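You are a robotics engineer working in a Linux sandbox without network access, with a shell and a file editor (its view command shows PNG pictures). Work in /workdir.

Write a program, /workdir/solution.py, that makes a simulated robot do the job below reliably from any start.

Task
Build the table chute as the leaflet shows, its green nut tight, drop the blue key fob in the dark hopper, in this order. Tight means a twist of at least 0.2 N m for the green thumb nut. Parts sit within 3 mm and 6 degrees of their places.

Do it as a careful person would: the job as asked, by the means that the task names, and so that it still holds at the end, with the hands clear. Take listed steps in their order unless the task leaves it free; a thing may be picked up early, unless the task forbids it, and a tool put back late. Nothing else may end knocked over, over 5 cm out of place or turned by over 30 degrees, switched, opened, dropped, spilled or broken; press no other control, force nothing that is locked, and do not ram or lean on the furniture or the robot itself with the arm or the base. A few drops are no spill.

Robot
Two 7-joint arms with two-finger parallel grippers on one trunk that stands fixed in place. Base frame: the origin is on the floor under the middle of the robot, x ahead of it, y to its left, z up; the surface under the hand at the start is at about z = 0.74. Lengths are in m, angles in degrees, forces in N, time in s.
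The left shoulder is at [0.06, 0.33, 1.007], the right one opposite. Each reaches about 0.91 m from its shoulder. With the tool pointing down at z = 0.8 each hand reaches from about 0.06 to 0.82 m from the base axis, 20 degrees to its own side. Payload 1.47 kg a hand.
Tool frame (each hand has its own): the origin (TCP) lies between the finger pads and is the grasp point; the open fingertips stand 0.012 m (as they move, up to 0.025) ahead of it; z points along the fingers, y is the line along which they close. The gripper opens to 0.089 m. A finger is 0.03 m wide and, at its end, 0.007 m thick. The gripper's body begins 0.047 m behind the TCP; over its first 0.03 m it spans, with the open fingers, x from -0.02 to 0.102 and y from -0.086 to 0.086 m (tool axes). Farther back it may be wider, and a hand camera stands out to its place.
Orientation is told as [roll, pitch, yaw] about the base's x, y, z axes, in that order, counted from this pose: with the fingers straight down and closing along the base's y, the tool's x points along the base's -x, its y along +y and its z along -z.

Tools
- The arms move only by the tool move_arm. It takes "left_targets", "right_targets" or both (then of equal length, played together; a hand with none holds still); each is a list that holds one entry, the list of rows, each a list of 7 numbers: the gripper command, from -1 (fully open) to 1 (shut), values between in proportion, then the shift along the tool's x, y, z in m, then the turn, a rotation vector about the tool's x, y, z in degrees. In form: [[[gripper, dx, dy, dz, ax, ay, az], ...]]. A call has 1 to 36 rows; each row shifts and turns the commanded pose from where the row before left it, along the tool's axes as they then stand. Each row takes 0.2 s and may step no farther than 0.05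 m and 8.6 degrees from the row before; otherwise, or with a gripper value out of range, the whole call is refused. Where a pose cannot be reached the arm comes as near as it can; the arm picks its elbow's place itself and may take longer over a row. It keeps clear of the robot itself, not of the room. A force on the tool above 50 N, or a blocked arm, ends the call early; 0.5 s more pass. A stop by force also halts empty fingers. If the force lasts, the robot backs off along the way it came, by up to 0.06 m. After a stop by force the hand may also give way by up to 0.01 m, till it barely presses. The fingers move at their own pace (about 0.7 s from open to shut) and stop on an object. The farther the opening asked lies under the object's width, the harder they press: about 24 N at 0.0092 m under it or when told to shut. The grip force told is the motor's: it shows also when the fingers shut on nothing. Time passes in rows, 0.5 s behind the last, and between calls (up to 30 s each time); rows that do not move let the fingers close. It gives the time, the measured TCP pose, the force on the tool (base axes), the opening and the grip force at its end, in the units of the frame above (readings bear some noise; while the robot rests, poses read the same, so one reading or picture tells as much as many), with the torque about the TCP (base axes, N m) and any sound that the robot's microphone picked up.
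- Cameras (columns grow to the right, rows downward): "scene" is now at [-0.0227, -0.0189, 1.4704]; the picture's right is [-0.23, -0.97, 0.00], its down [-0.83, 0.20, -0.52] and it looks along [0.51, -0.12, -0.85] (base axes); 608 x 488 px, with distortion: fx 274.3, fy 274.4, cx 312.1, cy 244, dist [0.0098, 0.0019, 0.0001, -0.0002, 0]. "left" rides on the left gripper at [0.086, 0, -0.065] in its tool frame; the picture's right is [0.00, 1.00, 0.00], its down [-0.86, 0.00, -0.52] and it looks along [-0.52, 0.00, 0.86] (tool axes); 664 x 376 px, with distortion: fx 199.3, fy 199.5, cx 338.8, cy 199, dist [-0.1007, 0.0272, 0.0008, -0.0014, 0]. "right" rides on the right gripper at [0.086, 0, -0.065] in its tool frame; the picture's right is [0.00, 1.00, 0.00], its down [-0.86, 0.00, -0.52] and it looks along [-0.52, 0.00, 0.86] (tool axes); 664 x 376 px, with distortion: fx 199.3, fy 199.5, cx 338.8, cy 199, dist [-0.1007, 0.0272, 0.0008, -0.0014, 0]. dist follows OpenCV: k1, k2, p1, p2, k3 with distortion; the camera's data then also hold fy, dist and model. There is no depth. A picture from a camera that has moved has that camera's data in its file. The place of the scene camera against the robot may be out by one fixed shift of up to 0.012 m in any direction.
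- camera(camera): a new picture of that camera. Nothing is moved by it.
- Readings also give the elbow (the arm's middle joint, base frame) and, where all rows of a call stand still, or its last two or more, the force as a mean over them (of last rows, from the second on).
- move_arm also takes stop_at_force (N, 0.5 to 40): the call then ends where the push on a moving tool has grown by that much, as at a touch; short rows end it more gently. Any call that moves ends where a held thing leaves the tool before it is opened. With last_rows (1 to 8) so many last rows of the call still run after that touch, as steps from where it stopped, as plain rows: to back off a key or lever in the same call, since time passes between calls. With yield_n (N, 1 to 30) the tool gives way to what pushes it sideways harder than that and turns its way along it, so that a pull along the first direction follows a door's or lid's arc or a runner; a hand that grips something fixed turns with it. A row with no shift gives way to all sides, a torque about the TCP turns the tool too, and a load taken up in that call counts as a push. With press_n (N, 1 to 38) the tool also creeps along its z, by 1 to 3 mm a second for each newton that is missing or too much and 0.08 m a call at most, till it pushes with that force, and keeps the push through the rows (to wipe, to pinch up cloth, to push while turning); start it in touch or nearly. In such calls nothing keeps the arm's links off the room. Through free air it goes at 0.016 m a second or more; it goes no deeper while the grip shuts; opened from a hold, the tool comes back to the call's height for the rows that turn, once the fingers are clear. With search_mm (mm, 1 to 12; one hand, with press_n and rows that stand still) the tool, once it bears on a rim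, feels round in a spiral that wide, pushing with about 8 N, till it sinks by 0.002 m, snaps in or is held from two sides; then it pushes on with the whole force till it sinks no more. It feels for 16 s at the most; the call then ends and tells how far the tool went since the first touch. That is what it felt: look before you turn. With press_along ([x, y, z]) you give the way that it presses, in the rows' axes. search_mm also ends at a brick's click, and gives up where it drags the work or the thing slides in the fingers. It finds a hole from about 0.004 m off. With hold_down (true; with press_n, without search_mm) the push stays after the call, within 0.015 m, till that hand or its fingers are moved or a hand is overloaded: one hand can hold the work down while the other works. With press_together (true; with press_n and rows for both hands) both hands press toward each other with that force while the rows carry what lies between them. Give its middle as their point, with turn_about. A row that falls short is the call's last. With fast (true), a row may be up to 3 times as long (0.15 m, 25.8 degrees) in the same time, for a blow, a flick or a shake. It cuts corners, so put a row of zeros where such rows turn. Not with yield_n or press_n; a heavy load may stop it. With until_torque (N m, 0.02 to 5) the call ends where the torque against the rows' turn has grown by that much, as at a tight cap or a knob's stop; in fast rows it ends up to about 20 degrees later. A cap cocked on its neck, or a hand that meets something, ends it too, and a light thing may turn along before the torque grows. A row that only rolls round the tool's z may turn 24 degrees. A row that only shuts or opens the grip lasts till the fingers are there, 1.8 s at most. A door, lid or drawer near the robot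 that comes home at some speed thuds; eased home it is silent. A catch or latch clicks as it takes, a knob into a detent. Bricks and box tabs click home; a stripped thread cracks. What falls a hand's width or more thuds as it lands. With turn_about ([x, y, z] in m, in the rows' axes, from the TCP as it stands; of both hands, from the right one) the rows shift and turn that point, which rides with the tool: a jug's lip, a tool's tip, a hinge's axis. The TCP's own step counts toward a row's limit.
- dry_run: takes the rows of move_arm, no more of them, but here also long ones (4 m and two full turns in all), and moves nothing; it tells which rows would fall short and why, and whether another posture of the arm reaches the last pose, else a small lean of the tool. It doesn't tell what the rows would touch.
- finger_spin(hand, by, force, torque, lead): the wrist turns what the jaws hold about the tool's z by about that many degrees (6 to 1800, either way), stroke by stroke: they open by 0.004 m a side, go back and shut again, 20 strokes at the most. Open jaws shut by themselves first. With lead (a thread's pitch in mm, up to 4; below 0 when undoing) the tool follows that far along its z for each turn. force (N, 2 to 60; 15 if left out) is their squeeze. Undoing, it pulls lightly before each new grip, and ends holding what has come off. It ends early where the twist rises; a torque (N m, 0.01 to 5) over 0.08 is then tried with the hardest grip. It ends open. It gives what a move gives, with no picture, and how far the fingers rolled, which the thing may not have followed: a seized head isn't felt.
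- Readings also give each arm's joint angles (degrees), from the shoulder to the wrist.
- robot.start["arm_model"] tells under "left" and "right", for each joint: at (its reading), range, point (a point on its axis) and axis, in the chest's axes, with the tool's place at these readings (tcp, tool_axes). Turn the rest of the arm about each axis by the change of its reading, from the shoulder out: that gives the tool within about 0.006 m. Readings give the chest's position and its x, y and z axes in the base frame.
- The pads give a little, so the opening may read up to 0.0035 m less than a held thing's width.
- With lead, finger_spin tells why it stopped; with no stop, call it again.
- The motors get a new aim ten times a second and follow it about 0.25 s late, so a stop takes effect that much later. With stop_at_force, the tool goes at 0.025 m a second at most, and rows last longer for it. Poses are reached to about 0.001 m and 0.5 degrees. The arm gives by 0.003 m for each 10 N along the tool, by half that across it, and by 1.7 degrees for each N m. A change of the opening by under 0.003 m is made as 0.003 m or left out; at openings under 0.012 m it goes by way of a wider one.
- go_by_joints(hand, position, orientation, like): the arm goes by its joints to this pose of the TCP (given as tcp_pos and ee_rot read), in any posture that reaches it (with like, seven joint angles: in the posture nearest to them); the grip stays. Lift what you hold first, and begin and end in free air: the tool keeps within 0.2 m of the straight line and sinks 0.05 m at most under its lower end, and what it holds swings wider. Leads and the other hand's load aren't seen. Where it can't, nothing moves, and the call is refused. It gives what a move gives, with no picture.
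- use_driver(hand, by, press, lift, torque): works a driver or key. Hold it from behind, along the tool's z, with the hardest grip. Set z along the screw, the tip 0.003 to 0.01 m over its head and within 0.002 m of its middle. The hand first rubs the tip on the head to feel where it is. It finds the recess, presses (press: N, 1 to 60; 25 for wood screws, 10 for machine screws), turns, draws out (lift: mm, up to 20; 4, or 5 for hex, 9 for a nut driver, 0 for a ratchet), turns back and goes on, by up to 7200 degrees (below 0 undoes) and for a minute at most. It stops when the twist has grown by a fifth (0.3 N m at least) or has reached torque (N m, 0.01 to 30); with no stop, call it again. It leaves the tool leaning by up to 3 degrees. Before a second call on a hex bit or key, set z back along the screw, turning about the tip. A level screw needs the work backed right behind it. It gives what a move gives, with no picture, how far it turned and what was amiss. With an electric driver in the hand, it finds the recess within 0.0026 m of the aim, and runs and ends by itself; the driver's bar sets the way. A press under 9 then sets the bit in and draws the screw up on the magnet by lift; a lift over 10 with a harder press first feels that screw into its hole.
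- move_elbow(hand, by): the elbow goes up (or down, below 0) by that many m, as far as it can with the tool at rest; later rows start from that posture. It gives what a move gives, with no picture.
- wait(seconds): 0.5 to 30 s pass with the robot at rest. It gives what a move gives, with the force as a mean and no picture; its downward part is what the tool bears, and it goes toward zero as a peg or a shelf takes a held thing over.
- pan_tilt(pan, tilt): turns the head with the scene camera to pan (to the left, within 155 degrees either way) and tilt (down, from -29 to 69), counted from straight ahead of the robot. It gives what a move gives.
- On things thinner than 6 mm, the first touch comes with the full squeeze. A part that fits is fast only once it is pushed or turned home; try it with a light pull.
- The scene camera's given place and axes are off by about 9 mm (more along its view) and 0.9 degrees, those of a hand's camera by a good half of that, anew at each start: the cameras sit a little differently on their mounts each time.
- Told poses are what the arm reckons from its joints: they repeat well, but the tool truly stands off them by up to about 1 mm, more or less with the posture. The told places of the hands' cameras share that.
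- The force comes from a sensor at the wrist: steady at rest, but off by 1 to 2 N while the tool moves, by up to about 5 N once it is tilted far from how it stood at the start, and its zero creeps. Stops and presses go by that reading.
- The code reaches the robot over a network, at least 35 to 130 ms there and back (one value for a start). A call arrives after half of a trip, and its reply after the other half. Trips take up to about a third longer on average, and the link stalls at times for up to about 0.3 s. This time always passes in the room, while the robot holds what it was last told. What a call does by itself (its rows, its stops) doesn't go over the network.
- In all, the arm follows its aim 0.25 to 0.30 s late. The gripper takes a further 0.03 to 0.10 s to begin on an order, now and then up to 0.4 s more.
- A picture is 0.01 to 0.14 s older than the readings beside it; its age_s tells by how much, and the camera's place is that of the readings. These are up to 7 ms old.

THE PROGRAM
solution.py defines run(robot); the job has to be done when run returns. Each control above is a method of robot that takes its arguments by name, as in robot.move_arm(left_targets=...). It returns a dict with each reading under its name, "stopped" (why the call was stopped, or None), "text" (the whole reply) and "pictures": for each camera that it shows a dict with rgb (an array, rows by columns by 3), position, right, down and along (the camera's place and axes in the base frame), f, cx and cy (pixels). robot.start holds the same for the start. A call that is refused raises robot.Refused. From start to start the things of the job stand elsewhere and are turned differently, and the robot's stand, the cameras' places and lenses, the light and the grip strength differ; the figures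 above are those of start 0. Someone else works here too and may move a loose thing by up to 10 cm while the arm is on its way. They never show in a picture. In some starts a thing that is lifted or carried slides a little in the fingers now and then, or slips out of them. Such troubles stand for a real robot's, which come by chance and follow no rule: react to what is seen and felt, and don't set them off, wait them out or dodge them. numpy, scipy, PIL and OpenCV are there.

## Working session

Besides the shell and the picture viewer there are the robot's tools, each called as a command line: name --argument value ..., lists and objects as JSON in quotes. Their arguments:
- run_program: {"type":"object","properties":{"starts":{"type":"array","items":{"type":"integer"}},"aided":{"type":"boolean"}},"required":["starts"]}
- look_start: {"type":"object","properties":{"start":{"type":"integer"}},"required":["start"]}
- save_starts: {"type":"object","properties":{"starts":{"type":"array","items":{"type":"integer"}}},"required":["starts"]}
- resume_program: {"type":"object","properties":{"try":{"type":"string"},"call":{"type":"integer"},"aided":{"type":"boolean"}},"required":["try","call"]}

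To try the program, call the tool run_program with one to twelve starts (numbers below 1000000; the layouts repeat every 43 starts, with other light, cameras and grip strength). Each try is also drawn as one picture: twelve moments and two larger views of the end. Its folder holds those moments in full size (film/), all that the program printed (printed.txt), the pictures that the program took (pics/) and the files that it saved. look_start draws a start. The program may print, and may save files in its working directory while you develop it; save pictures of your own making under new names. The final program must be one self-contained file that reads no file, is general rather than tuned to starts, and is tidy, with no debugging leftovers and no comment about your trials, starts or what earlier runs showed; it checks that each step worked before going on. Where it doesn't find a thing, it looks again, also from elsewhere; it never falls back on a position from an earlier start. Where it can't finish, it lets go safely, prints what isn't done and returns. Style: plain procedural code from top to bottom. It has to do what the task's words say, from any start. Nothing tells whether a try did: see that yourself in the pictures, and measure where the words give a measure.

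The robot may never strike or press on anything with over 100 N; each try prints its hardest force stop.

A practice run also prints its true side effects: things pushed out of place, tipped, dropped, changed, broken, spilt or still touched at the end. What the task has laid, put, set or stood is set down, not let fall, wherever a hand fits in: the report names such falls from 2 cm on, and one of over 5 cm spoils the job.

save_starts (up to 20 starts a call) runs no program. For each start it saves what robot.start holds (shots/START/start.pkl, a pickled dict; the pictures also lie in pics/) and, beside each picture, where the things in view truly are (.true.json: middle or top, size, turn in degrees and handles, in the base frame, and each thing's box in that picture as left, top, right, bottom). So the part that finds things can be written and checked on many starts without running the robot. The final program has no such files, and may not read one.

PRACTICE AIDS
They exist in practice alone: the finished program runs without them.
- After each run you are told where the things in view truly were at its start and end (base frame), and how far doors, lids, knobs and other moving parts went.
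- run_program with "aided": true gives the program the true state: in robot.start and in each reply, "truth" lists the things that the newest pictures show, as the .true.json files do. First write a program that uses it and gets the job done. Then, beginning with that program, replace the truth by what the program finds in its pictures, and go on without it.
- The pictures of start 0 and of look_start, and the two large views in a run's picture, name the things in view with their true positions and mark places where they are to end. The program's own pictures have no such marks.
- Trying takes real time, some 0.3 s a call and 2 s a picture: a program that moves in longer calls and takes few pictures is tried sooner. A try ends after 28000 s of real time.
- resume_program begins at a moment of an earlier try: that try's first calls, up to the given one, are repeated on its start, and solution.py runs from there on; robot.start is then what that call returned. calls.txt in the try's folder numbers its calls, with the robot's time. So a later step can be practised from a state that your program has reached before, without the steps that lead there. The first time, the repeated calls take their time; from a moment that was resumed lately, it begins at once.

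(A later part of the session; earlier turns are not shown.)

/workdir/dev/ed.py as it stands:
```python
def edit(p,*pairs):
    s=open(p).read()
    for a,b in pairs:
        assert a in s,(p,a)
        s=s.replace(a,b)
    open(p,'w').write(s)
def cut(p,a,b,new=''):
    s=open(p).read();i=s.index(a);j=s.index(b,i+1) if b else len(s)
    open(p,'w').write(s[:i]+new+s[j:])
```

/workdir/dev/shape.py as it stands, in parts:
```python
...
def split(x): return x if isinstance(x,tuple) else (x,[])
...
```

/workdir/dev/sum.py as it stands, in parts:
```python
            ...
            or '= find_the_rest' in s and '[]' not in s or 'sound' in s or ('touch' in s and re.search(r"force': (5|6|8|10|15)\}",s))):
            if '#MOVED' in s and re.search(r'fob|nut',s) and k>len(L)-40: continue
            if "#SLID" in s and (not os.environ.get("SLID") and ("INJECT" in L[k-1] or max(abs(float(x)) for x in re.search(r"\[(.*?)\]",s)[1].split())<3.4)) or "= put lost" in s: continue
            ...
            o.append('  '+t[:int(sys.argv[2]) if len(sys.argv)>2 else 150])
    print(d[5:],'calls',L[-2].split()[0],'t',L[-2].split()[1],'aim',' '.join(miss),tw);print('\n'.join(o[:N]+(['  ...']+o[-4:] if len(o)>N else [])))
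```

run_program --starts '[43,44,45,46,47,48,49,50,51,52,53,54]' --aided true

```text
start 43: the program ran to its end; ended at 956 s after 452 calls; force stops 0; side effects: none; picture: runs/021_start43/film.png
truly, at the start (base frame, m): short pillar middle [0.64, -0.029, 0.773], turned -172.0 degrees; low slide section middle [0.411, 0.066, 0.774], turned -104.0 degrees; medium pillar middle [0.566, 0.216, 0.797], turned -105.0 degrees; medium slide section middle [0.424, 0.231, 0.777], turned -56.0 degrees; tall pillar middle [0.582, 0.274, 0.818], turned -105.0 degrees; high-walled slide section middle [0.285, 0.005, 0.781], turned -28.0 degrees; dark hopper middle [0.401, -0.534, 0.762], turned 5.0 degrees; green sign middle [0.282, -0.47, 0.763], turned -93.0 degrees; orange dish guard middle [0.289, -0.225, 0.745], turned 164.0 degrees; green thumb nut middle [0.316, -0.61, 0.747], turned -75.0 degrees; blue key fob middle [0.289, -0.327, 0.755], turned -93.0 degrees; dark hopper top [0.403, -0.562, 0.754], turned 5.0 degrees
truly, at the end (base frame, m): short pillar middle [0.44, -0.171, 0.781], turned 180.0 degrees; low slide section middle [0.44, -0.178, 0.834], turned -90.0 degrees; medium pillar middle [0.44, -0.104, 0.799], turned -90.0 degrees; medium slide section middle [0.44, -0.111, 0.873], turned -89.0 degrees; tall pillar middle [0.44, -0.037, 0.82], turned 180.0 degrees; high-walled slide section middle [0.44, -0.042, 0.92], turned -90.0 degrees; dark hopper middle [0.469, -0.037, 0.984], turned -90.0 degrees; green sign middle [0.392, -0.104, 0.765], turned 90.0 degrees; orange dish guard middle [0.44, -0.344, 0.793], turned 180.0 degrees; green thumb nut middle [0.522, -0.038, 0.983], turned 13.0 degrees; blue key fob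 middle [0.442, -0.305, 0.756], turned -117.0 degrees; dark hopper top [0.44, -0.037, 0.976], turned -90.0 degrees; print board middle [0.285, -0.401, 0.751], turned -93.0 degrees

start 44: the program ran to its end; ended at 896 s after 438 calls; force stops 0; side effects: none; picture: runs/021_start44/film.png
truly, at the start (base frame, m): short pillar middle [0.395, 0.34, 0.773], turned -100.0 degrees; low slide section middle [0.493, 0.265, 0.774], turned -67.0 degrees; medium pillar middle [0.663, 0.375, 0.797], turned -122.0 degrees; medium slide section middle [0.518, 0.395, 0.777], turned -82.0 degrees; tall pillar middle [0.694, 0.426, 0.818], turned -122.0 degrees; high-walled slide section middle [0.309, 0.38, 0.781], turned -176.0 degrees; dark hopper middle [0.578, -0.24, 0.762], turned 169.0 degrees; green sign middle [0.315, -0.225, 0.763], turned -92.0 degrees; orange dish guard middle [0.382, 0.085, 0.749], turned 51.0 degrees; green thumb nut middle [0.607, -0.129, 0.747], turned 19.0 degrees; blue key fob middle [0.319, -0.082, 0.755], turned -92.0 degrees; dark hopper top [0.583, -0.212, 0.754], turned 169.0 degrees; clear dish middle [0.49, -0.066, 0.772], turned -90.0 degrees; pillar board middle [0.663, 0.375, 0.751], turned -122.0 degrees
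truly, at the end (base frame, m): low slide section middle [0.491, 0.022, 0.834], turned -90.0 degrees; medium pillar middle [0.49, 0.096, 0.799], turned -90.0 degrees; medium slide section middle [0.49, 0.089, 0.873], turned -90.0 degrees; tall pillar middle [0.49, 0.163, 0.82], turned -90.0 degrees; high-walled slide section middle [0.49, 0.158, 0.92], turned -90.0 degrees; dark hopper middle [0.519, 0.162, 0.984], turned -90.0 degrees; green sign middle [0.442, 0.096, 0.765], turned 90.0 degrees; orange dish guard middle [0.49, -0.146, 0.793], turned -180.0 degrees; green thumb nut middle [0.572, 0.162, 0.983], turned -59.0 degrees; blue key fob middle [0.486, -0.109, 0.756], turned 38.0 degrees; dark hopper top [0.49, 0.162, 0.976], turned -90.0 degrees

start 45: the program ran to its end; ended at 805 s after 381 calls; force stops 0; side effects: none; picture: runs/021_start45/film.png
truly, at the start (base frame, m): short pillar middle [0.713, 0.242, 0.773], turned 147.0 degrees; low slide section middle [0.455, 0.1, 0.774], turned -97.0 degrees; medium pillar middle [0.543, 0.244, 0.797], turned -97.0 degrees; medium slide section middle [0.364, 0.187, 0.777], turned -88.0 degrees; tall pillar middle [0.551, 0.304, 0.818], turned -97.0 degrees; high-walled slide section middle [0.317, -0.003, 0.781], turned 5.0 degrees; dark hopper middle [0.564, -0.415, 0.762], turned -108.0 degrees; green sign middle [0.317, -0.366, 0.763], turned -95.0 degrees; orange dish guard middle [0.408, -0.414, 0.745], turned 87.0 degrees; green thumb nut middle [0.545, -0.516, 0.747], turned 119.0 degrees; blue key fob middle [0.329, -0.224, 0.755], turned -95.0 degrees; dark hopper top [0.537, -0.406, 0.754], turned -108.0 degrees; clear dish middle [0.49, -0.216, 0.772], turned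 -90.0 degrees; print board middle [0.323, -0.298, 0.751], turned -95.0 degrees
truly, at the end (base frame, m): low slide section middle [0.49, -0.127, 0.834], turned -90.0 degrees; medium pillar middle [0.49, -0.054, 0.799], turned -90.0 degrees; medium slide section middle [0.49, -0.061, 0.873], turned -89.0 degrees; tall pillar middle [0.49, 0.013, 0.82], turned 180.0 degrees; high-walled slide section middle [0.49, 0.008, 0.92], turned -90.0 degrees; dark hopper middle [0.519, 0.013, 0.984], turned -90.0 degrees; green sign middle [0.442, -0.053, 0.765], turned 90.0 degrees; orange dish guard middle [0.49, -0.296, 0.793], turned -179.0 degrees; green thumb nut middle [0.572, 0.012, 0.983], turned 165.0 degrees; blue key fob middle [0.493, -0.245, 0.756], turned -171.0 degrees; dark hopper top [0.49, 0.013, 0.976], turned -90.0 degrees

start 46: the program ran to its end; ended at 1019 s after 494 calls; force stops 0; side effects: none; picture: runs/021_start46/film.png
truly, at the start (base frame, m): short pillar middle [0.428, 0.218, 0.773], turned -148.0 degrees; low slide section middle [0.451, 0.306, 0.774], turned -95.0 degrees; medium pillar middle [0.672, 0.385, 0.797], turned -58.0 degrees; medium slide section middle [0.491, 0.43, 0.777], turned -117.0 degrees; tall pillar middle [0.641, 0.435, 0.818], turned -58.0 degrees; high-walled slide section middle [0.63, 0.153, 0.781], turned 98.0 degrees; dark hopper middle [0.622, -0.304, 0.762], turned 7.0 degrees; green sign middle [0.336, -0.196, 0.763], turned -95.0 degrees; orange dish guard middle [0.456, -0.215, 0.749], turned -151.0 degrees; green thumb nut middle [0.463, -0.361, 0.747], turned -103.0 degrees; blue key fob middle [0.348, -0.054, 0.755], turned -95.0 degrees; dark hopper top [0.625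, -0.332, 0.754], turned 7.0 degrees; print board middle [0.341, -0.128, 0.751], turned -95.0 degrees; clear dish middle [0.49, -0.066, 0.772], turned -90.0 degrees
truly, at the end (base frame, m): low slide section middle [0.49, 0.022, 0.834], turned -90.0 degrees; medium pillar middle [0.49, 0.096, 0.799], turned -90.0 degrees; medium slide section middle [0.49, 0.089, 0.873], turned -90.0 degrees; tall pillar middle [0.49, 0.163, 0.82], turned 90.0 degrees; high-walled slide section middle [0.49, 0.158, 0.92], turned -90.0 degrees; dark hopper middle [0.519, 0.163, 0.984], turned -90.0 degrees; green sign middle [0.427, 0.097, 0.757], turned 90.0 degrees; orange dish guard middle [0.49, -0.146, 0.793], turned 179.0 degrees; green thumb nut middle [0.572, 0.162, 0.983], turned 97.0 degrees; blue key fob middle [0.491, -0.103, 0.756], turned 153.0 degrees; dark hopper top [0.49, 0.163, 0.976], turned -90.0 degrees

start 47: the program ran to its end; ended at 920 s after 444 calls; force stops 0; side effects: none; picture: runs/021_start47/film.png
truly, at the start (base frame, m): short pillar middle [0.453, -0.036, 0.781], turned 99.0 degrees; low slide section middle [0.426, 0.193, 0.774], turned -113.0 degrees; medium pillar middle [0.548, 0.27, 0.797], turned -90.0 degrees; medium slide section middle [0.428, 0.326, 0.777], turned -101.0 degrees; tall pillar middle [0.548, 0.33, 0.818], turned -90.0 degrees; high-walled slide section middle [0.303, 0.25, 0.781], turned 71.0 degrees; dark hopper middle [0.486, -0.366, 0.762], turned -120.0 degrees; green sign middle [0.304, -0.314, 0.763], turned -92.0 degrees; orange dish guard middle [0.321, -0.497, 0.745], turned 97.0 degrees; green thumb nut middle [0.533, -0.543, 0.747], turned -120.0 degrees; blue key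 fob middle [0.308, -0.171, 0.755], turned -92.0 degrees; dark hopper top [0.461, -0.352, 0.754], turned -120.0 degrees; print board middle [0.305, -0.246, 0.751], turned -92.0 degrees; clear dish middle [0.44, -0.166, 0.772], turned -90.0 degrees
truly, at the end (base frame, m): low slide section middle [0.44, -0.077, 0.834], turned -90.0 degrees; medium pillar middle [0.44, -0.004, 0.799], turned -90.0 degrees; medium slide section middle [0.44, -0.011, 0.873], turned -90.0 degrees; tall pillar middle [0.44, 0.063, 0.82], turned 0.0 degrees; high-walled slide section middle [0.44, 0.058, 0.92], turned -90.0 degrees; dark hopper middle [0.469, 0.062, 0.984], turned -90.0 degrees; green sign middle [0.392, -0.004, 0.765], turned 90.0 degrees; orange dish guard middle [0.44, -0.246, 0.793], turned -179.0 degrees; green thumb nut middle [0.522, 0.062, 0.983], turned -86.0 degrees; blue key fob middle [0.444, -0.195, 0.756], turned 140.0 degrees; dark hopper top [0.44, 0.062, 0.976], turned -90.0 degrees

start 48: the program ran to its end; ended at 883 s after 440 calls; force stops 0; side effects: none; picture: runs/021_start48/film.png
truly, at the start (base frame, m): short pillar middle [0.694, 0.355, 0.773], turned 136.0 degrees; low slide section middle [0.554, 0.178, 0.774], turned -52.0 degrees; medium pillar middle [0.688, 0.186, 0.797], turned -110.0 degrees; medium slide section middle [0.512, 0.312, 0.777], turned -81.0 degrees; tall pillar middle [0.709, 0.243, 0.818], turned -110.0 degrees; high-walled slide section middle [0.425, 0.27, 0.781], turned 83.0 degrees; dark hopper middle [0.601, -0.375, 0.762], turned 141.0 degrees; green sign middle [0.388, -0.354, 0.763], turned -82.0 degrees; orange dish guard middle [0.478, -0.545, 0.745], turned -111.0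 degrees; green thumb nut middle [0.483, -0.392, 0.747], turned 153.0 degrees; blue key fob middle [0.367, -0.213, 0.755], turned -82.0 degrees; dark hopper top [0.619, -0.353, 0.754], turned 141.0 degrees; clear dish middle [0.406, 0.005, 0.769], turned 67.0 degrees; print board middle [0.378, -0.287, 0.751], turned -82.0 degrees
truly, at the end (base frame, m): low slide section middle [0.54, -0.078, 0.834], turned -90.0 degrees; medium pillar middle [0.54, -0.004, 0.799], turned -90.0 degrees; medium slide section middle [0.54, -0.011, 0.873], turned -90.0 degrees; tall pillar middle [0.54, 0.063, 0.82], turned 0.0 degrees; high-walled slide section middle [0.54, 0.058, 0.92], turned -90.0 degrees; dark hopper middle [0.568, 0.062, 0.984], turned -90.0 degrees; green sign middle [0.492, -0.004, 0.765], turned 90.0 degrees; orange dish guard middle [0.54, -0.244, 0.793], turned -180.0 degrees; green thumb nut middle [0.622, 0.062, 0.983], turned -28.0 degrees; blue key fob middle [0.537, -0.125, 0.757], turned 89.0 degrees; dark hopper top [0.54, 0.063, 0.976], turned -90.0 degrees

start 49: the program ran to its end; ended at 754 s after 380 calls; force stops 0; side effects: none; picture: runs/021_start49/film.png
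truly, at the start (base frame, m): short pillar middle [0.632, -0.01, 0.773], turned -81.0 degrees; low slide section middle [0.557, 0.115, 0.774], turned -115.0 degrees; medium pillar middle [0.703, 0.083, 0.797], turned -90.0 degrees; medium slide section middle [0.426, 0.239, 0.777], turned -110.0 degrees; tall pillar middle [0.703, 0.143, 0.818], turned -90.0 degrees; high-walled slide section middle [0.336, 0.018, 0.781], turned -159.0 degrees; dark hopper middle [0.472, -0.443, 0.762], turned -42.0 degrees; green sign middle [0.326, -0.468, 0.763], turned -85.0 degrees; orange dish guard middle [0.338, -0.125, 0.745], turned -20.0 degrees; green thumb nut middle [0.53, -0.562, 0.747], turned 107.0 degrees; blue key fob middle [0.313, -0.326, 0.755], turned -85.0 degrees; dark hopper top [0.453, -0.464, 0.754], turned -42.0 degrees; pillar board middle [0.703, 0.083, 0.751], turned -90.0 degrees
truly, at the end (base frame, m): low slide section middle [0.49, -0.178, 0.834], turned -90.0 degrees; medium pillar middle [0.49, -0.104, 0.799], turned -90.0 degrees; medium slide section middle [0.49, -0.111, 0.873], turned -90.0 degrees; tall pillar middle [0.49, -0.037, 0.82], turned 0.0 degrees; high-walled slide section middle [0.49, -0.042, 0.92], turned -90.0 degrees; dark hopper middle [0.519, -0.038, 0.984], turned -90.0 degrees; green sign middle [0.442, -0.104, 0.765], turned 90.0 degrees; orange dish guard middle [0.49, -0.344, 0.793], turned -180.0 degrees; green thumb nut middle [0.572, -0.038, 0.983], turned 175.0 degrees; blue key fob middle [0.521, -0.275, 0.756], turned -130.0 degrees; dark hopper top [0.49, -0.038, 0.976], turned -90.0 degrees; print board middle [0.32, -0.401, 0.751], turned -85.0 degrees

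start 50: the program ran to its end; ended at 849 s after 423 calls; force stops 0; side effects: none; picture: runs/021_start50/film.png
truly, at the start (base frame, m): short pillar middle [0.51, -0.216, 0.781], turned 82.0 degrees; low slide section middle [0.401, -0.117, 0.774], turned -65.0 degrees; medium pillar middle [0.511, 0.038, 0.797], turned -92.0 degrees; medium slide section middle [0.271, -0.013, 0.777], turned -62.0 degrees; tall pillar middle [0.513, 0.097, 0.818], turned -92.0 degrees; high-walled slide section middle [0.695, -0.145, 0.781], turned 0.0 degrees; dark hopper middle [0.502, -0.672, 0.762], turned -106.0 degrees; green sign middle [0.331, -0.663, 0.763], turned -77.0 degrees; orange dish guard middle [0.39, -0.813, 0.745], turned 127.0 degrees; green thumb nut middle [0.596, -0.811, 0.747], turned 117.0 degrees; blue key fob middle [0.3, -0.523, 0.755], turned -77.0 degrees; dark hopper top [0.475, -0.664, 0.754], turned -106.0 degrees; print board middle [0.316, -0.596, 0.751], turned -77.0 degrees; pillar board middle [0.511, 0.038, 0.751], turned -92.0 degrees
truly, at the end (base frame, m): short pillar middle [0.44, -0.371, 0.781], turned 0.0 degrees; low slide section middle [0.44, -0.377, 0.834], turned -90.0 degrees; medium pillar middle [0.44, -0.304, 0.799], turned -90.0 degrees; medium slide section middle [0.44, -0.31, 0.873], turned -90.0 degrees; tall pillar middle [0.44, -0.237, 0.82], turned 90.0 degrees; high-walled slide section middle [0.44, -0.242, 0.92], turned -90.0 degrees; dark hopper middle [0.469, -0.237, 0.984], turned -90.0 degrees; green sign middle [0.392, -0.304, 0.765], turned 90.0 degrees; orange dish guard middle [0.44, -0.544, 0.793], turned -180.0 degrees; green thumb nut middle [0.522, -0.238,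 0.983], turned 44.0 degrees; blue key fob middle [0.44, -0.517, 0.757], turned 91.0 degrees; dark hopper top [0.441, -0.237, 0.976], turned -90.0 degrees; print board middle [0.316, -0.597, 0.751], turned -77.0 degrees; clear dish middle [0.282, -0.383, 0.764], turned -179.0 degrees

start 51: the program ran to its end; ended at 798 s after 408 calls; force stops 0; side effects: none; picture: runs/021_start51/film.png
truly, at the start (base frame, m): short pillar middle [0.649, 0.04, 0.773], turned 153.0 degrees; low slide section middle [0.453, 0.25, 0.774], turned -107.0 degrees; medium pillar middle [0.591, 0.362, 0.797], turned -101.0 degrees; medium slide section middle [0.355, 0.246, 0.777], turned -64.0 degrees; tall pillar middle [0.602, 0.421, 0.818], turned -101.0 degrees; high-walled slide section middle [0.342, 0.027, 0.781], turned -126.0 degrees; dark hopper middle [0.486, -0.416, 0.762], turned 161.0 degrees; green sign middle [0.334, -0.366, 0.763], turned -84.0 degrees; orange dish guard middle [0.572, -0.24, 0.749], turned -172.0 degrees; green thumb nut middle [0.645, -0.235, 0.747], turned 146.0 degrees; blue key fob middle [0.32, -0.224, 0.755], turned -84.0 degrees; dark hopper top [0.495, -0.389, 0.754], turned 161.0 degrees; clear dish middle [0.49, -0.116, 0.772], turned -90.0 degrees; print board middle [0.328, -0.298, 0.751], turned -84.0 degrees
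truly, at the end (base frame, m): short pillar middle [0.49, -0.021, 0.781], turned 180.0 degrees; low slide section middle [0.49, -0.027, 0.834], turned -90.0 degrees; medium pillar middle [0.49, 0.046, 0.799], turned -90.0 degrees; medium slide section middle [0.49, 0.04, 0.873], turned -90.0 degrees; tall pillar middle [0.49, 0.113, 0.82], turned 90.0 degrees; high-walled slide section middle [0.49, 0.108, 0.92], turned -90.0 degrees; dark hopper middle [0.519, 0.112, 0.984], turned -90.0 degrees; green sign middle [0.442, 0.047, 0.765], turned 90.0 degrees; orange dish guard middle [0.49, -0.194, 0.793], turned -180.0 degrees; green thumb nut middle [0.572, 0.112, 0.983], turned -166.0 degrees; blue key fob middle [0.488, -0.152, 0.756], turned 116.0 degrees; dark hopper top [0.49, 0.112, 0.976], turned -90.0 degrees

start 52: the program ran to its end; ended at 980 s after 538 calls; force stops 0; side effects: none; picture: runs/021_start52/film.png
truly, at the start (base frame, m): short pillar middle [0.497, 0.283, 0.773], turned 87.0 degrees; low slide section middle [0.66, 0.132, 0.774], turned -77.0 degrees; medium pillar middle [0.765, 0.281, 0.797], turned -98.0 degrees; medium slide section middle [0.615, 0.258, 0.777], turned -88.0 degrees; tall pillar middle [0.774, 0.34, 0.818], turned -98.0 degrees; high-walled slide section middle [0.774, 0.102, 0.781], turned -17.0 degrees; dark hopper middle [0.719, -0.335, 0.762], turned -50.0 degrees; green sign middle [0.495, -0.445, 0.763], turned -84.0 degrees; orange dish guard middle [0.556, -0.38, 0.748], turned -89.0 degrees; green thumb nut middle [0.742, -0.504, 0.747], turned 172.0 degrees; blue key fob middle [0.48, -0.303, 0.755], turned -84.0 degrees; dark hopper top [0.697, -0.353, 0.754], turned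 -50.0 degrees; clear dish middle [0.505, -0.044, 0.769], turned 142.0 degrees; print board middle [0.488, -0.378, 0.751], turned -84.0 degrees
truly, at the end (base frame, m): low slide section middle [0.641, -0.128, 0.834], turned -90.0 degrees; medium pillar middle [0.64, -0.054, 0.799], turned -180.0 degrees; medium slide section middle [0.641, -0.06, 0.873], turned -90.0 degrees; tall pillar middle [0.64, 0.013, 0.82], turned -90.0 degrees; high-walled slide section middle [0.64, 0.008, 0.92], turned -90.0 degrees; dark hopper middle [0.669, 0.012, 0.984], turned -90.0 degrees; green sign middle [0.592, -0.054, 0.765], turned 90.0 degrees; orange dish guard middle [0.64, -0.294, 0.793], turned -180.0 degrees; green thumb nut middle [0.722, 0.012, 0.983], turned 84.0 degrees; blue key fob middle [0.541, -0.359, 0.743], turned 119.0 degrees; dark hopper top [0.64, 0.012, 0.976], turned -90.0 degrees

start 53: the program ran to its end; ended at 777 s after 375 calls; force stops 0; side effects: none; picture: runs/021_start53/film.png
truly, at the start (base frame, m): short pillar middle [0.703, 0.349, 0.773], turned -112.0 degrees; low slide section middle [0.389, 0.186, 0.774], turned -100.0 degrees; medium pillar middle [0.506, 0.31, 0.797], turned -95.0 degrees; medium slide section middle [0.349, 0.379, 0.777], turned -93.0 degrees; tall pillar middle [0.511, 0.37, 0.818], turned -95.0 degrees; high-walled slide section middle [0.313, 0.083, 0.781], turned -168.0 degrees; dark hopper middle [0.534, -0.304, 0.762], turned -128.0 degrees; green sign middle [0.29, -0.307, 0.763], turned -94.0 degrees; orange dish guard middle [0.347, -0.261, 0.748], turned -11.0 degrees; green thumb nut middle [0.318, -0.422, 0.747], turned -60.0 degrees; blue key fob middle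 [0.299, -0.164, 0.755], turned -94.0 degrees; dark hopper top [0.511, -0.287, 0.754], turned -128.0 degrees; clear dish middle [0.44, -0.115, 0.772], turned -92.0 degrees; print board middle [0.294, -0.239, 0.751], turned -94.0 degrees
truly, at the end (base frame, m): low slide section middle [0.44, -0.028, 0.834], turned -90.0 degrees; medium pillar middle [0.44, 0.046, 0.799], turned -90.0 degrees; medium slide section middle [0.44, 0.039, 0.873], turned -90.0 degrees; tall pillar middle [0.44, 0.113, 0.82], turned 90.0 degrees; high-walled slide section middle [0.44, 0.108, 0.92], turned -89.0 degrees; dark hopper middle [0.469, 0.113, 0.984], turned -90.0 degrees; green sign middle [0.392, 0.047, 0.765], turned 90.0 degrees; orange dish guard middle [0.44, -0.196, 0.793], turned 180.0 degrees; green thumb nut middle [0.522, 0.112, 0.983], turned -80.0 degrees; blue key fob middle [0.469, -0.133, 0.756], turned 36.0 degrees; dark hopper top [0.44, 0.113, 0.976], turned -90.0 degrees

start 54: the program ran to its end; ended at 1102 s after 636 calls; force stops 0; side effects: none; picture: runs/021_start54/film.png
truly, at the start (base frame, m): short pillar middle [0.726, 0.399, 0.75], turned -80.0 degrees; low slide section middle [0.57, 0.263, 0.774], turned -85.0 degrees; medium pillar middle [0.663, 0.356, 0.797], turned -88.0 degrees; medium slide section middle [0.336, 0.309, 0.777], turned -64.0 degrees; tall pillar middle [0.66, 0.415, 0.818], turned -88.0 degrees; high-walled slide section middle [0.346, 0.482, 0.781], turned 108.0 degrees; dark hopper middle [0.573, -0.227, 0.762], turned 171.0 degrees; green sign middle [0.322, -0.293, 0.763], turned -104.0 degrees; orange dish guard middle [0.39, -0.252, 0.748], turned -60.0 degrees; green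 thumb nut middle [0.481, -0.308, 0.747], turned -6.0 degrees; blue key fob middle [0.358, -0.154, 0.755], turned -104.0 degrees; dark hopper top [0.577, -0.199, 0.754], turned 171.0 degrees; print board middle [0.339, -0.227, 0.751], turned -104.0 degrees; clear dish middle [0.355, 0.133, 0.769], turned 179.0 degrees
truly, at the end (base frame, m): low slide section middle [0.491, 0.022, 0.834], turned -90.0 degrees; medium pillar middle [0.49, 0.096, 0.799], turned 90.0 degrees; medium slide section middle [0.49, 0.089, 0.873], turned -90.0 degrees; tall pillar middle [0.49, 0.163, 0.82], turned 90.0 degrees; high-walled slide section middle [0.49, 0.158, 0.92], turned -90.0 degrees; dark hopper middle [0.518, 0.163, 0.984], turned -90.0 degrees; green sign middle [0.442, 0.096, 0.765], turned 90.0 degrees; orange dish guard middle [0.49, -0.144, 0.793], turned -180.0 degrees; green thumb nut middle [0.572, 0.162, 0.983], turned -1.0 degrees; blue key fob middle [0.49, -0.03, 0.757], turned -89.0 degrees; dark hopper top [0.49, 0.163, 0.976], turned -90.0 degrees
```

```bash
cd /workdir; cat /tmp/t16.txt; python3 - <<'EOF'
exec(open('/workdir/dev/ed.py').read())
edit('/workdir/dev/sum.py',
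("            if '#MOVED' in s and re.search(r'fob|nut',s)","            if '#MOVED dark hopper' in s and '0.98' in s.split('->')[0] and '0.98' in s.split('->')[1]: continue\n            if '#MOVED' in s and re.search(r'fob|nut',s)"),
("    print(d[5:],'calls',L[-2].split()[0],'t',L[-2].split()[1]","    E=[l for l in L if re.match(r' *\\d+ +\\d+\\.\\d',l)][-1]\n    print(d[5:],'calls',E.split()[0],'t',E.split()[1]"))
EOF
N=30 python3 dev/sum.py 021 140
```

```text
020_start17 [0.445 0.095 0.747] z [-0.  0. -1.] -> r c2.9 w27 tilt 0/0 cam 75/-15 open 47/47 TABLE [ 0.42 -0.16  0.75] z [-0.     0.    -1.     0.753] 360s
020_start17 [ 0.415 -0.164  0.747] z [-0.  0. -1.] -> SHOVE dish c0.1 z [0. 0. 1. 0.] 538s

020_start4 [0.295 0.015 0.747] z [-0.  0. -1.] -> r c46.2 w27 tilt 60/30 cam -90/90 open 47/47 TABLE [0.29 0.02 0.76] z [-1.    0.    0.    0.76] 67s
020_start4 [0.295 0.015 0.753] z [-0.991 -0.131  0.   ] -> r c42.6 w27 tilt 13/25 cam -91/135 open 47/47 TABLE [ 0.58 -0.03  0.75] z [-0.819  0.     0.574  0.751] 83s
020_start4 [ 0.58  -0.025  0.746] z [0. 0. 1.] -> r c4.0 w27 tilt 10/10 cam 45/135 open 47/47 z [-0.     0.     1.     0.976] 10s

021_start43 calls 452 t 955.5 aim 0.7 1.0 2.0 1.7 2.7 5.1! 6.1! 6.4! 2.2 0.6 1.9 2.0 nut True M0.35
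  170 #MOVED high-walled slide section [0.285, 0.005, 0.781] -28.0 -> [0.272, -0.076, 0.781] -18.0 0
  171 = follow False sup 0.07
  171 = take lost
  180 = search_near True true [272. -76. 781.] tilt 0 err [-0.7 0.1 0.4] tilt 0 cpu15
  190 #SLID high-walled slide section [-0.5 0. 4.5] gravity [-0. 0. 1.] tilt 0 3
  193 #SLID high-walled slide section [-0.1 -0.2 5.5] gravity [-0. -0. 1.] tilt 3 5
  198 = feel_home False seated-aim [ 1.1 5. 10.3] seated-global [ 1.9 4.9 10.3]
  199 = goal_for_held <high section left c3.1 w56 tilt 0/0 cam 180/90 open 76/76>
  206 #MOVED tall pillar [0.44, -0.038, 0.82] -179.0 -> [0.441, -0.034, 0.821] -180.0 3
  206 = feel_home False seated-aim [1. 6. 9.4] seated-global [1.6 6. 9.4]
  207 #MOVED tall pillar [0.441, -0.034, 0.821] -180.0 -> [0.44, -0.038, 0.82] 180.0 1
  207 = goal_for_held <high section left c6.1 w56 tilt 0/0 cam -180/90 open 76/76>
  210 = has_slid True held[ 0.7 -0. 8. 0. 0.4 -0. ]
  210 = goal_for_held <high section left c6.1 w56 tilt 0/0 cam -180/90 open 76/76>
  217 #MOVED tall pillar [0.441, -0.037, 0.82] 180.0 -> [0.438, -0.037, 0.821] 180.0 2
  217 = feel_home False seated-aim [-4.6 4.5 15.5] seated-global [-3.9 4.5 15.5]
  218 = goal_for_held <high section left c0.0 w56 tilt 0/0 cam -180/-135 open 76/76> TABLE [431.7 95.3 740. ]
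  229 = put again cpu2
  232 = follow False sup 0.40
  232 = take lost
  241 = search_near True true [430. 94. 781.] tilt 0 err [0.8 0.1 0.4] tilt 0 cpu16
  400 = sits_home False sup 0.89
021_start44 calls 438 t 896.3 aim 0.7 0.6 1.9 2.1 2.0 2.1 0.7 0.9 0.9 nut True M0.32
  118 #MOVED low slide section [0.493, 0.265, 0.774] -67.0 -> [0.544, 0.266, 0.774] -79.0 0
  119 = follow False sup 0.15
  119 = take lost
  129 = search_near True true [544. 266. 774.] tilt 0 err [0.2 0. 0.1] tilt 0 cpu27
  346 = next_move <guard right c12.5 w58 tilt 3/0 cam 141/-90 open 78/78> TABLE [300.4 48.6 742.8] cpu46
  368 = put again
021_start45 calls 381 t 805.3 aim 0.7 1.3 2.4 2.5 3.1 0.8! 6.2! 1.1 0.6 1.0 1.4 nut True M0.28
  159 = has_slid True held[ 0.3 0.6 2. -0. -1.5 0. ]
  159 = goal_for_held <medium section left c0.1 w56 tilt 1/1 cam -180/90 open 76/76>
  189 = feel_home False seated-aim [ 0.8 -0.2 14.4] seated-global [ 1.8 -0.5 14.4]
  190 = goal_for_held <high section left c3.2 w56 tilt 10/10 cam -180/90 open 76/76>
  197 #MOVED tall pillar [0.49, 0.012, 0.82] 180.0 -> [0.491, 0.015, 0.821] -180.0 2
  197 = feel_home False seated-aim [ 0.3 6.2 14.6] seated-global [ 1.2 6.4 14.6]
  198 = goal_for_held <high section left c6.2 w56 tilt 10/10 cam -180/90 open 76/76>
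021_start46 calls 494 t 1019.1 aim 0.3 0.5 1.7 1.6 2.3 1.6! 5.4! 4.7! 1.4! 0.8 0.2 1.8 0.6 nut True M0.32
  71 = take again
  179 !REFUSED go_by_joints it found no way there; nothing moved
  189 = feel_home False seated-aim [ 1. -1.3 13.6] seated-global [ 1.4 -1.5 13.6]
  190 = goal_for_held <high section left c3.2 w56 tilt 10/10 cam -180/90 open 76/76>
  197 #MOVED tall pillar [0.491, 0.163, 0.82] 90.0 -> [0.492, 0.166, 0.821] 90.0 3
  197 = feel_home False seated-aim [ 1.1 5.3 12.9] seated-global [ 1.5 5.2 12.9]
  198 #MOVED tall pillar [0.492, 0.166, 0.821] 90.0 -> [0.49, 0.163, 0.82] 90.0 0
  198 = goal_for_held <high section left c6.2 w56 tilt 10/10 cam -180/90 open 76/76>
  201 = has_slid True held[-1.5 0.2 -0.9 0. -2.6 0. ]
  201 = goal_for_held <high section left c6.2 w56 tilt 7/7 cam -180/90 open 76/76>
  208 #MOVED medium slide section [0.49, 0.09, 0.873] -90.0 -> [0.49, 0.087, 0.873] -90.0 1
  208 #MOVED tall pillar [0.49, 0.163, 0.82] 90.0 -> [0.49, 0.16, 0.821] 90.0 2
  208 = feel_home False seated-aim [-3. -3.6 13.5] seated-global [-2.5 -3.9 13.5]
  209 #MOVED tall pillar [0.49, 0.16, 0.821] 90.0 -> [0.49, 0.163, 0.82] 90.0 0
  209 = goal_for_held <high section left c0.1 w56 tilt 7/7 cam -180/-45 open 76/76> TABLE [313.7 135.2 740. ]
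  210 #MOVED medium slide section [0.49, 0.087, 0.873] -90.0 -> [0.49, 0.09, 0.873] -90.0 0
  215 = has_slid True held[-0.2 -0.1 -1.7 0. -2.3 0. ]
  215 = goal_for_held <high section left c0.1 w56 tilt 5/5 cam -180/-45 open 76/76> TABLE [313.7 135.2 740. ]
  223 = put again cpu2
  242 = feel_home False seated-aim [ 1.4 0.1 14.2] seated-global [ 1.8 -0.3 14.2]
  243 = goal_for_held <high section left c3.1 w56 tilt 0/0 cam 180/90 open 76/76>
  422 = sits_home False sup 0.84
  448 = has_slid True held[ 5.1 -0.2 8.6 -0. 9. 0. ]
  448 = goal_for_held <sign left c1.9 w60 tilt 29/29 cam 90/-180 open 80/80>
  458 #MOVED green sign [0.444, 0.096, 0.776] 87.0 -> [0.443, 0.096, 0.779] 87.0 9
  459 #MOVED green sign [0.443, 0.096, 0.779] 87.0 -> [0.427, 0.097, 0.758] 90.0 116
  461 = sits_home False sup 0.16
021_start47 calls 444 t 919.9 aim 0.9 0.9 2.4 1.8 2.3 2.4 0.6 0.8 1.1 nut True M0.33
  102 #MOVED low slide section [0.426, 0.193, 0.774] -113.0 -> [0.406, 0.208, 0.774] -86.0 0
  102 #SLID tall pillar [ 31.6 53.1 124.3] gravity [-0. -0. 1.] tilt 0 91
  102 .go_by_joints l dt2.1 dq145 off104 [525.1 243. 938.6] F [-0.5 -1.3 0.1] w0.0 stopped: the held thing left the tool {stopped (left hand):
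  103 #SLID tall pillar [-4.1 4.5 3.9] gravity [-0. -0. 1.] tilt 91 90
  112 = follow False sup 0.21
  112 = search_near True true [499. 185. 750.] tilt 90 err [-1.2 -0.5 1.5] tilt 89 cpu34
  112 = next_move <tall pillar left c16.0 w20 tilt 29/60 cam -96/135 open 32/40> TABLE [264.1 33.4 740. ] cpu15
  134 = put again
  168 #SLID low slide section [-0.6 0.3 5.6] gravity [-0.2 0. 1. ] tilt 0 4
  172 = has_slid True held[-1.6 -0.6 5.4 0. -3.6 0. ]
  172 = goal_for_held <low section left c0.3 w56 tilt 14/14 cam -180/90 open 76/76>
  216 = follow False sup 0.34
  216 = take lost
  230 = search_near True true [303. 250. 781.] tilt 0 err [-0.7 0.5 0.4] tilt 0 cpu16
  254 #MOVED dark hopper [0.486, -0.366, 0.762] -120.0 -> [0.466, -0.423, 0.762] -122.0 0
  255 = follow False sup 0.16
  255 = take lost
  264 = search_near True true [ 465. -425. 762.] tilt 0 err [-0.4 -1.1 -0. ] tilt 0 cpu43
  431 #MOVED print board [0.305, -0.246, 0.751] -92.0 -> [0.297, -0.246, 0.751] -96.0 0
021_start48 calls 440 t 882.7 aim 2.0 1.0 2.2 2.8 2.9 2.4 0.6 0.9 2.3 nut True M0.25
  178 #SLID high-walled slide section [1.6 0.8 4.7] gravity [-0. -0. 1.] tilt 0 2
  182 = has_slid True held[ 0.1 0.4 5.6 0. 2.8 -0. ]
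  182 = goal_for_held <high section left c0.1 w56 tilt 3/3 cam -0/-90 open 76/76>
  372 !REFUSED go_by_joints it found no way there; nothing moved 373
  387 = next_move <SHOVE dish right c0.1 tilt 0 by [-27.8 3. 0. ]> cpu63
  387 shove <SHOVE dish right c0.1 tilt 0 by [-27.8 3. 0. ]>
  394 #MOVED clear dish [0.406, 0.005, 0.769] 67.0 -> [0.369, 0.006, 0.764] 65.0 0
  427 #MOVED print board [0.378, -0.287, 0.751] -82.0 -> [0.371, -0.288, 0.751] -86.0 0
021_start49 calls 380 t 753.5 aim 2.0 2.1 1.8 2.3 2.3 2.3 0.8 0.8 0.6 nut True M0.31
  95 #MOVED medium pillar [0.488, -0.106, 0.8] -90.0 -> [0.49, -0.104, 0.799] -90.0 0
  321 #MOVED orange dish guard [0.49, -0.347, 0.793] -180.0 -> [0.49, -0.347, 0.796] -180.0 2
  322 #MOVED orange dish guard [0.49, -0.347, 0.796] -180.0 -> [0.49, -0.344, 0.793] -180.0 3
  324 = sits_home False sup 0.90
  361 = take again
021_start50 calls 423 t 849.2 aim 1.2 1.0 3.1 1.6 2.5 2.6 0.1 0.6 1.6 nut True M0.32
  20 = find_the_rest None [short pillar] cpu56
  146 #MOVED low slide section [0.442, -0.377, 0.833] -90.0 -> [0.44, -0.377, 0.836] -90.0 1
  200 #MOVED dark hopper [0.502, -0.672, 0.762] -106.0 -> [0.509, -0.76, 0.762] -101.0 0
  201 = follow False sup 0.14
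  201 = take lost
  211 = search_near True true [ 509. -760. 762.] tilt 0 err [ 0.6 -0.1 -0. ] tilt 0 cpu24
  222 #SLID dark hopper [-1.2 1.3 4. ] gravity [-0. -0. 1.] tilt 0 3
  225 = has_slid True held[-1. 0.5 3.1 0. 2.5 -0. ]
  225 = goal_for_held <hopper right c1.0 w32 tilt 2/2 cam 90/0 open 52/52>
  376 #MOVED orange dish guard [0.44, -0.546, 0.795] -180.0 -> [0.44, -0.544, 0.793] -180.0 3
  396 #MOVED green sign [0.393, -0.303, 0.765] 90.0 -> [0.393, -0.304, 0.769] 90.0 3
  397 #MOVED green sign [0.393, -0.304, 0.769] 90.0 -> [0.392, -0.304, 0.765] 90.0 0
  404 = take again
021_start51 calls 408 t 798.4 aim 0.7 0.8 1.9 1.2 1.7 1.8! 0.6 0.8 1.9 0.3 nut True M0.28
  126 #SLID low slide section [-0.4 0.1 5.6] gravity [-0. -0. 1.] tilt 0 3
  131 = has_slid True held[ 0.7 0.5 4.7 -0. -3.4 -0. ]
  131 = goal_for_held <low section right c0.1 w56 tilt 3/3 cam 180/90 open 76/76>
  153 #SLID medium slide section [0.4 0.1 4.7] gravity [-0. -0. 1.] tilt 0 4
  157 = has_slid True held[ 0.2 0.1 3.1 -0. -4. -0. ]
  157 = goal_for_held <medium section right c0.1 w56 tilt 4/4 cam 180/90 open 76/76>
  187 = feel_home False seated-aim [ 1.7 0.7 14.4] seated-global [ 2.5 0.8 14.4]
  188 = goal_for_held <high section right c3.1 w56 tilt 0/0 cam -180/90 open 76/76>
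  353 #MOVED orange dish guard [0.491, -0.197, 0.793] -180.0 -> [0.49, -0.197, 0.796] -180.0 2
  354 #MOVED orange dish guard [0.49, -0.197, 0.796] -180.0 -> [0.49, -0.194, 0.793] -180.0 3
  356 = sits_home False sup 0.91
021_start52 calls 538 t 979.9 aim 0.9 1.8 2.7 1.3 2.3 1.3 0.7 1.9 0.5 nut True M0.23
  53 #SLID short pillar [ -7.3 3.2 137.2] gravity [ 0.2 -0. 1. ] tilt 0 2
  53 .go_by_joints l dt2.2 dq143 off82 [603.6 119.7 927.5] F [-0.9 -2.4 -0.2] w0.0 stopped: the held thing left the tool {heard: thud, stopped
  54 #SLID short pillar [ 7.3 3.7 -1.3] gravity [ 0.2 -0. 1. ] tilt 2 0
  61 = search_near True true [596. 151. 773.] tilt 0 err [ 0.2 -0.2 -0. ] tilt 0 cpu4
  122 !REFUSED go_by_joints it found no way there; nothing moved 123
  245 = has_slid True held[-0.8 0.1 -2.1 -0. -4.5 -0. ]
  245 = goal_for_held <nut right c1.1 w27 tilt 35/16 cam -30/-115 open 47/47> TABLE [ 465.5 -193.2 746.8]
  255 #MOVED green thumb nut [0.465, -0.196, 0.752] 74.0 -> [0.464, -0.192, 0.747] 80.0 0
  265 = search_near True true [ 464. -192. 747.] tilt 0 err [ 0.8 -0.6 -0.5] tilt 0
  469 !REFUSED go_by_joints it found no way there; nothing moved
  482 #MOVED orange dish guard [0.639, -0.297, 0.794] 180.0 -> [0.64, -0.294, 0.793] -180.0 3
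  484 = next_move <SHOVE dish right c0.1 tilt 0 by [-27.8 2.9 0. ]> cpu66
  484 shove <SHOVE dish right c0.1 tilt 0 by [-27.8 2.9 0. ]>
  491 #MOVED clear dish [0.505, -0.044, 0.769] 142.0 -> [0.467, -0.043, 0.764] 141.0 0
021_start53 calls 375 t 777.4 aim 0.6 0.6 1.5 2.1 2.3 1.6! 1.0 0.6 4.3 0.3 nut True M0.29
  163 = sits_home False sup 0.31
  191 = feel_home False seated-aim [ 1.2 -1. 14.4] seated-global [ 1.3 -1. 14.4]
  192 = goal_for_held <high section left c3.1 w56 tilt 0/0 cam -0/-90 open 76/76>
  327 #MOVED orange dish guard [0.441, -0.193, 0.792] 180.0 -> [0.44, -0.193, 0.795] 180.0 4
  328 #MOVED orange dish guard [0.44, -0.193, 0.795] 180.0 -> [0.44, -0.196, 0.793] 180.0 0
021_start54 calls 636 t 1101.7 aim 0.6 1.1 1.5 2.0 2.1 2.6 0.4 1.0 0.5 nut True M0.24
  20 = find_the_rest None [short pillar] cpu57
  41 = next_move <short pillar left c10.4 w20 tilt 0/0 cam 10/0 open 40/40> TABLE [281.7 -25.7 749.9] cpu22
  64 = put again
  567 !REFUSED go_by_joints it found no way there; nothing moved
  576 #MOVED orange dish guard [0.49, -0.146, 0.793] -180.0 -> [0.49, -0.146, 0.796] 180.0 0
  577 #MOVED orange dish guard [0.49, -0.146, 0.796] 180.0 -> [0.49, -0.145, 0.793] 180.0 1
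  579 = next_move <SHOVE dish right c0.1 tilt 0 by [-25.9 10.6 0. ]> cpu58
  579 shove <SHOVE dish right c0.1 tilt 0 by [-25.9 10.6 0. ]>
  586 #MOVED clear dish [0.355, 0.133, 0.769] 179.0 -> [0.319, 0.144, 0.764] 179.0 0
  588 = follow False sup 0.39
```

```bash
cd /workdir; cat > dev/aim.py <<'EOF'
import sys,glob,re
import numpy as np
R={}
for d in sorted(sum((glob.glob('runs/%s*'%a) for a in sys.argv[1:]),[])):
    cur=None
    for l in open(d+'/dev.txt'):
        s=re.sub(r'\s+',' ',l).replace('[ ','[')
        m=re.search(r'(put |goal_for_held )<(.*?) (left|right) c\S+ w\d+ tilt \S+/(\d+) cam \S+/(\S+)',s)
        if m: cur=(m[2],m[3][0],int(m[4]),int(m[5]));n=0
        m=re.search(r'held err \[(\S+) (\S+) ([^ \]]+)',s)
        if m: he=[float(x) for x in m.groups()]
        m=re.search(r'= plate_offset \[(\S+) (\S+)',s)
        if m: po=[float(x) for x in m.groups()];srch=''
        if 'search_mm' in s: srch='S'
        m=re.search(r'= feel_home (\w+) seated-aim \[(\S+) (\S+) ([^ \]]+)',s)
        if m: R.setdefault(cur[0],[]).append('%s %s t%d c%4d %s%s aim %4.1f %4.1f %4.1f  po %4.1f %4.1f  herr %4.1f %4.1f %4.1f'%(d[-2:],cur[1],cur[2],cur[3],m[1][0],srch or ' ',float(m[2]),float(m[3]),float(m[4]),*po,*he))
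import os
for n,L in R.items():
    if re.search(os.environ.get('W','.'),n): print(n);print('\n'.join(L))
EOF
W='tall|section' python3 dev/aim.py 021
```

```text
tall pillar
43 l t0 c 180 T  aim  1.6 -1.2 -0.2  po  0.4  0.1  herr  0.5 -1.0 -0.5
44 l t0 c 180 T  aim  1.9 -0.4 -0.7  po -0.2  0.3  herr  0.3  0.3 -0.5
45 l t0 c 180 T  aim  2.1 -1.1 -0.2  po  0.1 -0.0  herr -0.2 -0.4 -0.2
46 l t0 c-180 T  aim  1.7 -0.4 -0.2  po  0.0 -0.5  herr  0.7 -0.3  0.1
47 l t0 c-180 T  aim  2.3 -0.6  0.2  po -0.5 -0.0  herr -0.9 -0.4  0.5
48 l t0 c 180 T  aim  2.1 -0.6  0.0  po  0.4  0.8  herr  0.2 -0.3  0.7
49 l t0 c 180 T  aim  1.7 -0.5 -0.3  po  0.2  0.6  herr  0.5  0.4  0.5
50 r t10 c-180 T  aim  3.0  0.7  0.6  po  0.5 -0.3  herr  1.1  1.0  0.8
51 l t0 c-180 T  aim  1.8 -0.6 -0.2  po -0.5  0.6  herr  0.2  0.3  0.5
52 l t10 c-180 T  aim  2.7 -0.5 -0.7  po -0.4 -0.3  herr  0.2  0.3 -0.2
53 l t10 c 180 T  aim  1.4 -0.6 -0.1  po -0.3 -0.2  herr  1.7 -0.3  0.5
54 l t10 c-180 T  aim  1.3 -0.7  0.2  po -0.1 -0.2  herr -0.3 -0.5  0.6
low section
43 l t0 c  90 T  aim  0.9 -1.5  0.1  po  0.5 -0.5  herr -0.1  0.3  0.6
44 l t0 c  90 T  aim  1.1 -1.8 -1.3  po -0.3  0.0  herr -0.5  0.3  0.2
45 l t0 c  90 T  aim  1.0 -2.3 -0.4  po  0.3 -0.2  herr -0.4  0.9  1.3
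46 l t0 c  90 T  aim  0.9 -1.3 -0.4  po -0.3 -0.7  herr  0.1 -1.1  0.6
47 l t14 c  90 T  aim  1.2 -1.4 -0.2  po -0.9 -0.3  herr -1.0 -0.4  0.3
48 l t0 c  90 T  aim  1.7 -2.2 -1.0  po  0.5  0.3  herr  0.5 -0.6  0.6
49 l t0 c  90 T  aim  1.2 -2.0 -1.2  po  0.3  0.2  herr  0.4 -0.2  0.2
50 r t10 c  90 T  aim  1.6  0.1 -0.2  po  0.1  0.5  herr  0.9 -0.7  0.7
51 r t3 c  90 T  aim  1.2  0.3  0.1  po  0.1 -0.1  herr  1.0 -0.9  0.1
52 l t20 c -90 T  aim  1.0 -0.9 -1.0  po -0.5  0.3  herr  0.2  1.1 -0.6
53 l t0 c -90 T  aim  1.7 -1.2 -0.7  po -0.3 -1.0  herr  0.3 -0.1  0.7
54 l t0 c  90 T  aim  1.7 -1.1 -0.6  po -0.2 -0.4  herr -0.3  0.6  0.6
medium section
43 l t0 c -90 T  aim  1.3 -2.4 -0.7  po  0.3 -0.2  herr -0.3 -0.3  0.9
44 l t0 c  90 T  aim  1.2 -1.6 -0.0  po -0.1  0.6  herr -0.3  1.2  0.6
45 l t1 c  90 T  aim  1.0 -2.9 -0.3  po  0.3  0.5  herr  0.5  0.7  1.4
46 l t0 c  90 T  aim  1.6 -1.6 -0.5  po -0.1 -0.1  herr -0.3 -1.0  0.2
47 l t0 c -90 T  aim  1.3 -1.9 -0.0  po -0.4 -0.1  herr -1.0 -0.4  1.1
48 l t0 c -90 T  aim  2.0 -2.1 -0.8  po  0.3  0.2  herr -0.2  0.7 -0.1
49 l t0 c -90 T  aim  1.1 -2.0 -0.5  po -0.1  0.5  herr  0.3  0.0  0.6
50 r t0 c -90 T  aim  2.5  0.3 -1.0  po  0.2 -0.4  herr  0.7  0.2 -0.1
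51 r t4 c  90 T  aim  1.5  0.8 -0.0  po  0.5  0.1  herr  0.4 -1.0  0.1
52 l t10 c  90 T  aim  1.4 -1.8  0.1  po -0.2  0.4  herr  0.5 -1.0  0.8
53 l t0 c  90 T  aim  1.5 -1.7 -0.3  po -0.2  0.3  herr  0.6  0.3 -0.1
54 l t0 c  90 T  aim  1.7 -1.2 -0.6  po -0.1  0.2  herr  0.2  0.4  0.0
high section
43 l t0 c  90 FS aim  1.1  5.0 10.3  po  0.8 -0.1  herr -0.3  0.1 10.8
43 l t0 c  90 FS aim  1.0  6.0  9.4  po  0.6 -0.0  herr -0.3  0.1 10.5
43 l t0 c  90 FS aim -4.6  4.5 15.5  po  0.7 -0.0  herr  0.0 -0.9  1.1
43 r t10 c -90 T  aim  1.7  1.4 -0.3  po -0.3  0.3  herr -0.2 -1.5  0.2
44 l t10 c  90 T  aim  1.9 -0.8 -0.0  po  0.3  0.4  herr  0.0  0.8  0.7
45 l t10 c  90 FS aim  0.8 -0.2 14.4  po  1.0 -0.3  herr  0.4 -0.3  0.3
45 l t10 c  90 FS aim  0.3  6.2 14.6  po  0.9  0.2  herr -0.1  0.4  0.6
45 l t10 c  90 T  aim  1.1 -0.1  0.3  po  0.9 -0.3  herr  0.5 -0.3  1.1
46 l t10 c  90 FS aim  1.0 -1.3 13.6  po  0.4 -0.2  herr -0.1  0.9  0.4
46 l t10 c  90 FS aim  1.1  5.3 12.9  po  0.4 -0.1  herr  0.4  0.7 -0.0
46 l t7 c  90 FS aim -3.0 -3.6 13.5  po  0.6 -0.3  herr  0.5 -0.8 -0.3
46 l t0 c  90 FS aim  1.4  0.1 14.2  po  0.4 -0.4  herr  0.1 -0.8  0.5
46 l t0 c  90 T  aim  0.8 -0.0 -0.3  po  0.7 -0.4  herr  0.2 -0.6  0.1
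47 l t0 c  90 T  aim  1.5 -1.9 -0.3  po -0.2  0.4  herr -1.1 -1.2  0.6
48 l t3 c -90 T  aim  1.9 -1.5 -0.7  po  0.3  0.8  herr -0.1  0.7  0.5
49 l t0 c -90 T  aim  1.6 -1.7  0.0  po -0.0  0.7  herr -0.3 -0.4  0.4
50 r t0 c -90 T  aim  2.5  0.8  0.4  po  0.4 -0.0  herr -0.1 -0.1  0.8
51 r t0 c  90 FS aim  1.7  0.7 14.4  po  0.8  0.2  herr  0.8  0.3  0.7
51 r t0 c  90 T  aim -0.3  0.5  0.0  po  1.0 -0.3  herr  0.0 -0.1  0.3
52 l t10 c -90 T  aim  0.9 -1.0 -0.4  po  0.1  0.3  herr  0.0  0.5  0.4
53 l t0 c -90 FS aim  1.2 -1.0 14.4  po  0.1  0.0  herr -0.4  0.9  0.4
53 l t0 c -90 T  aim  0.8 -0.6  0.1  po  0.3 -0.1  herr  0.1  0.1 -0.0
54 l t0 c  90 T  aim  2.4 -1.1 -0.3  po  0.4 -0.0  herr  0.1 -0.6 -0.5
```

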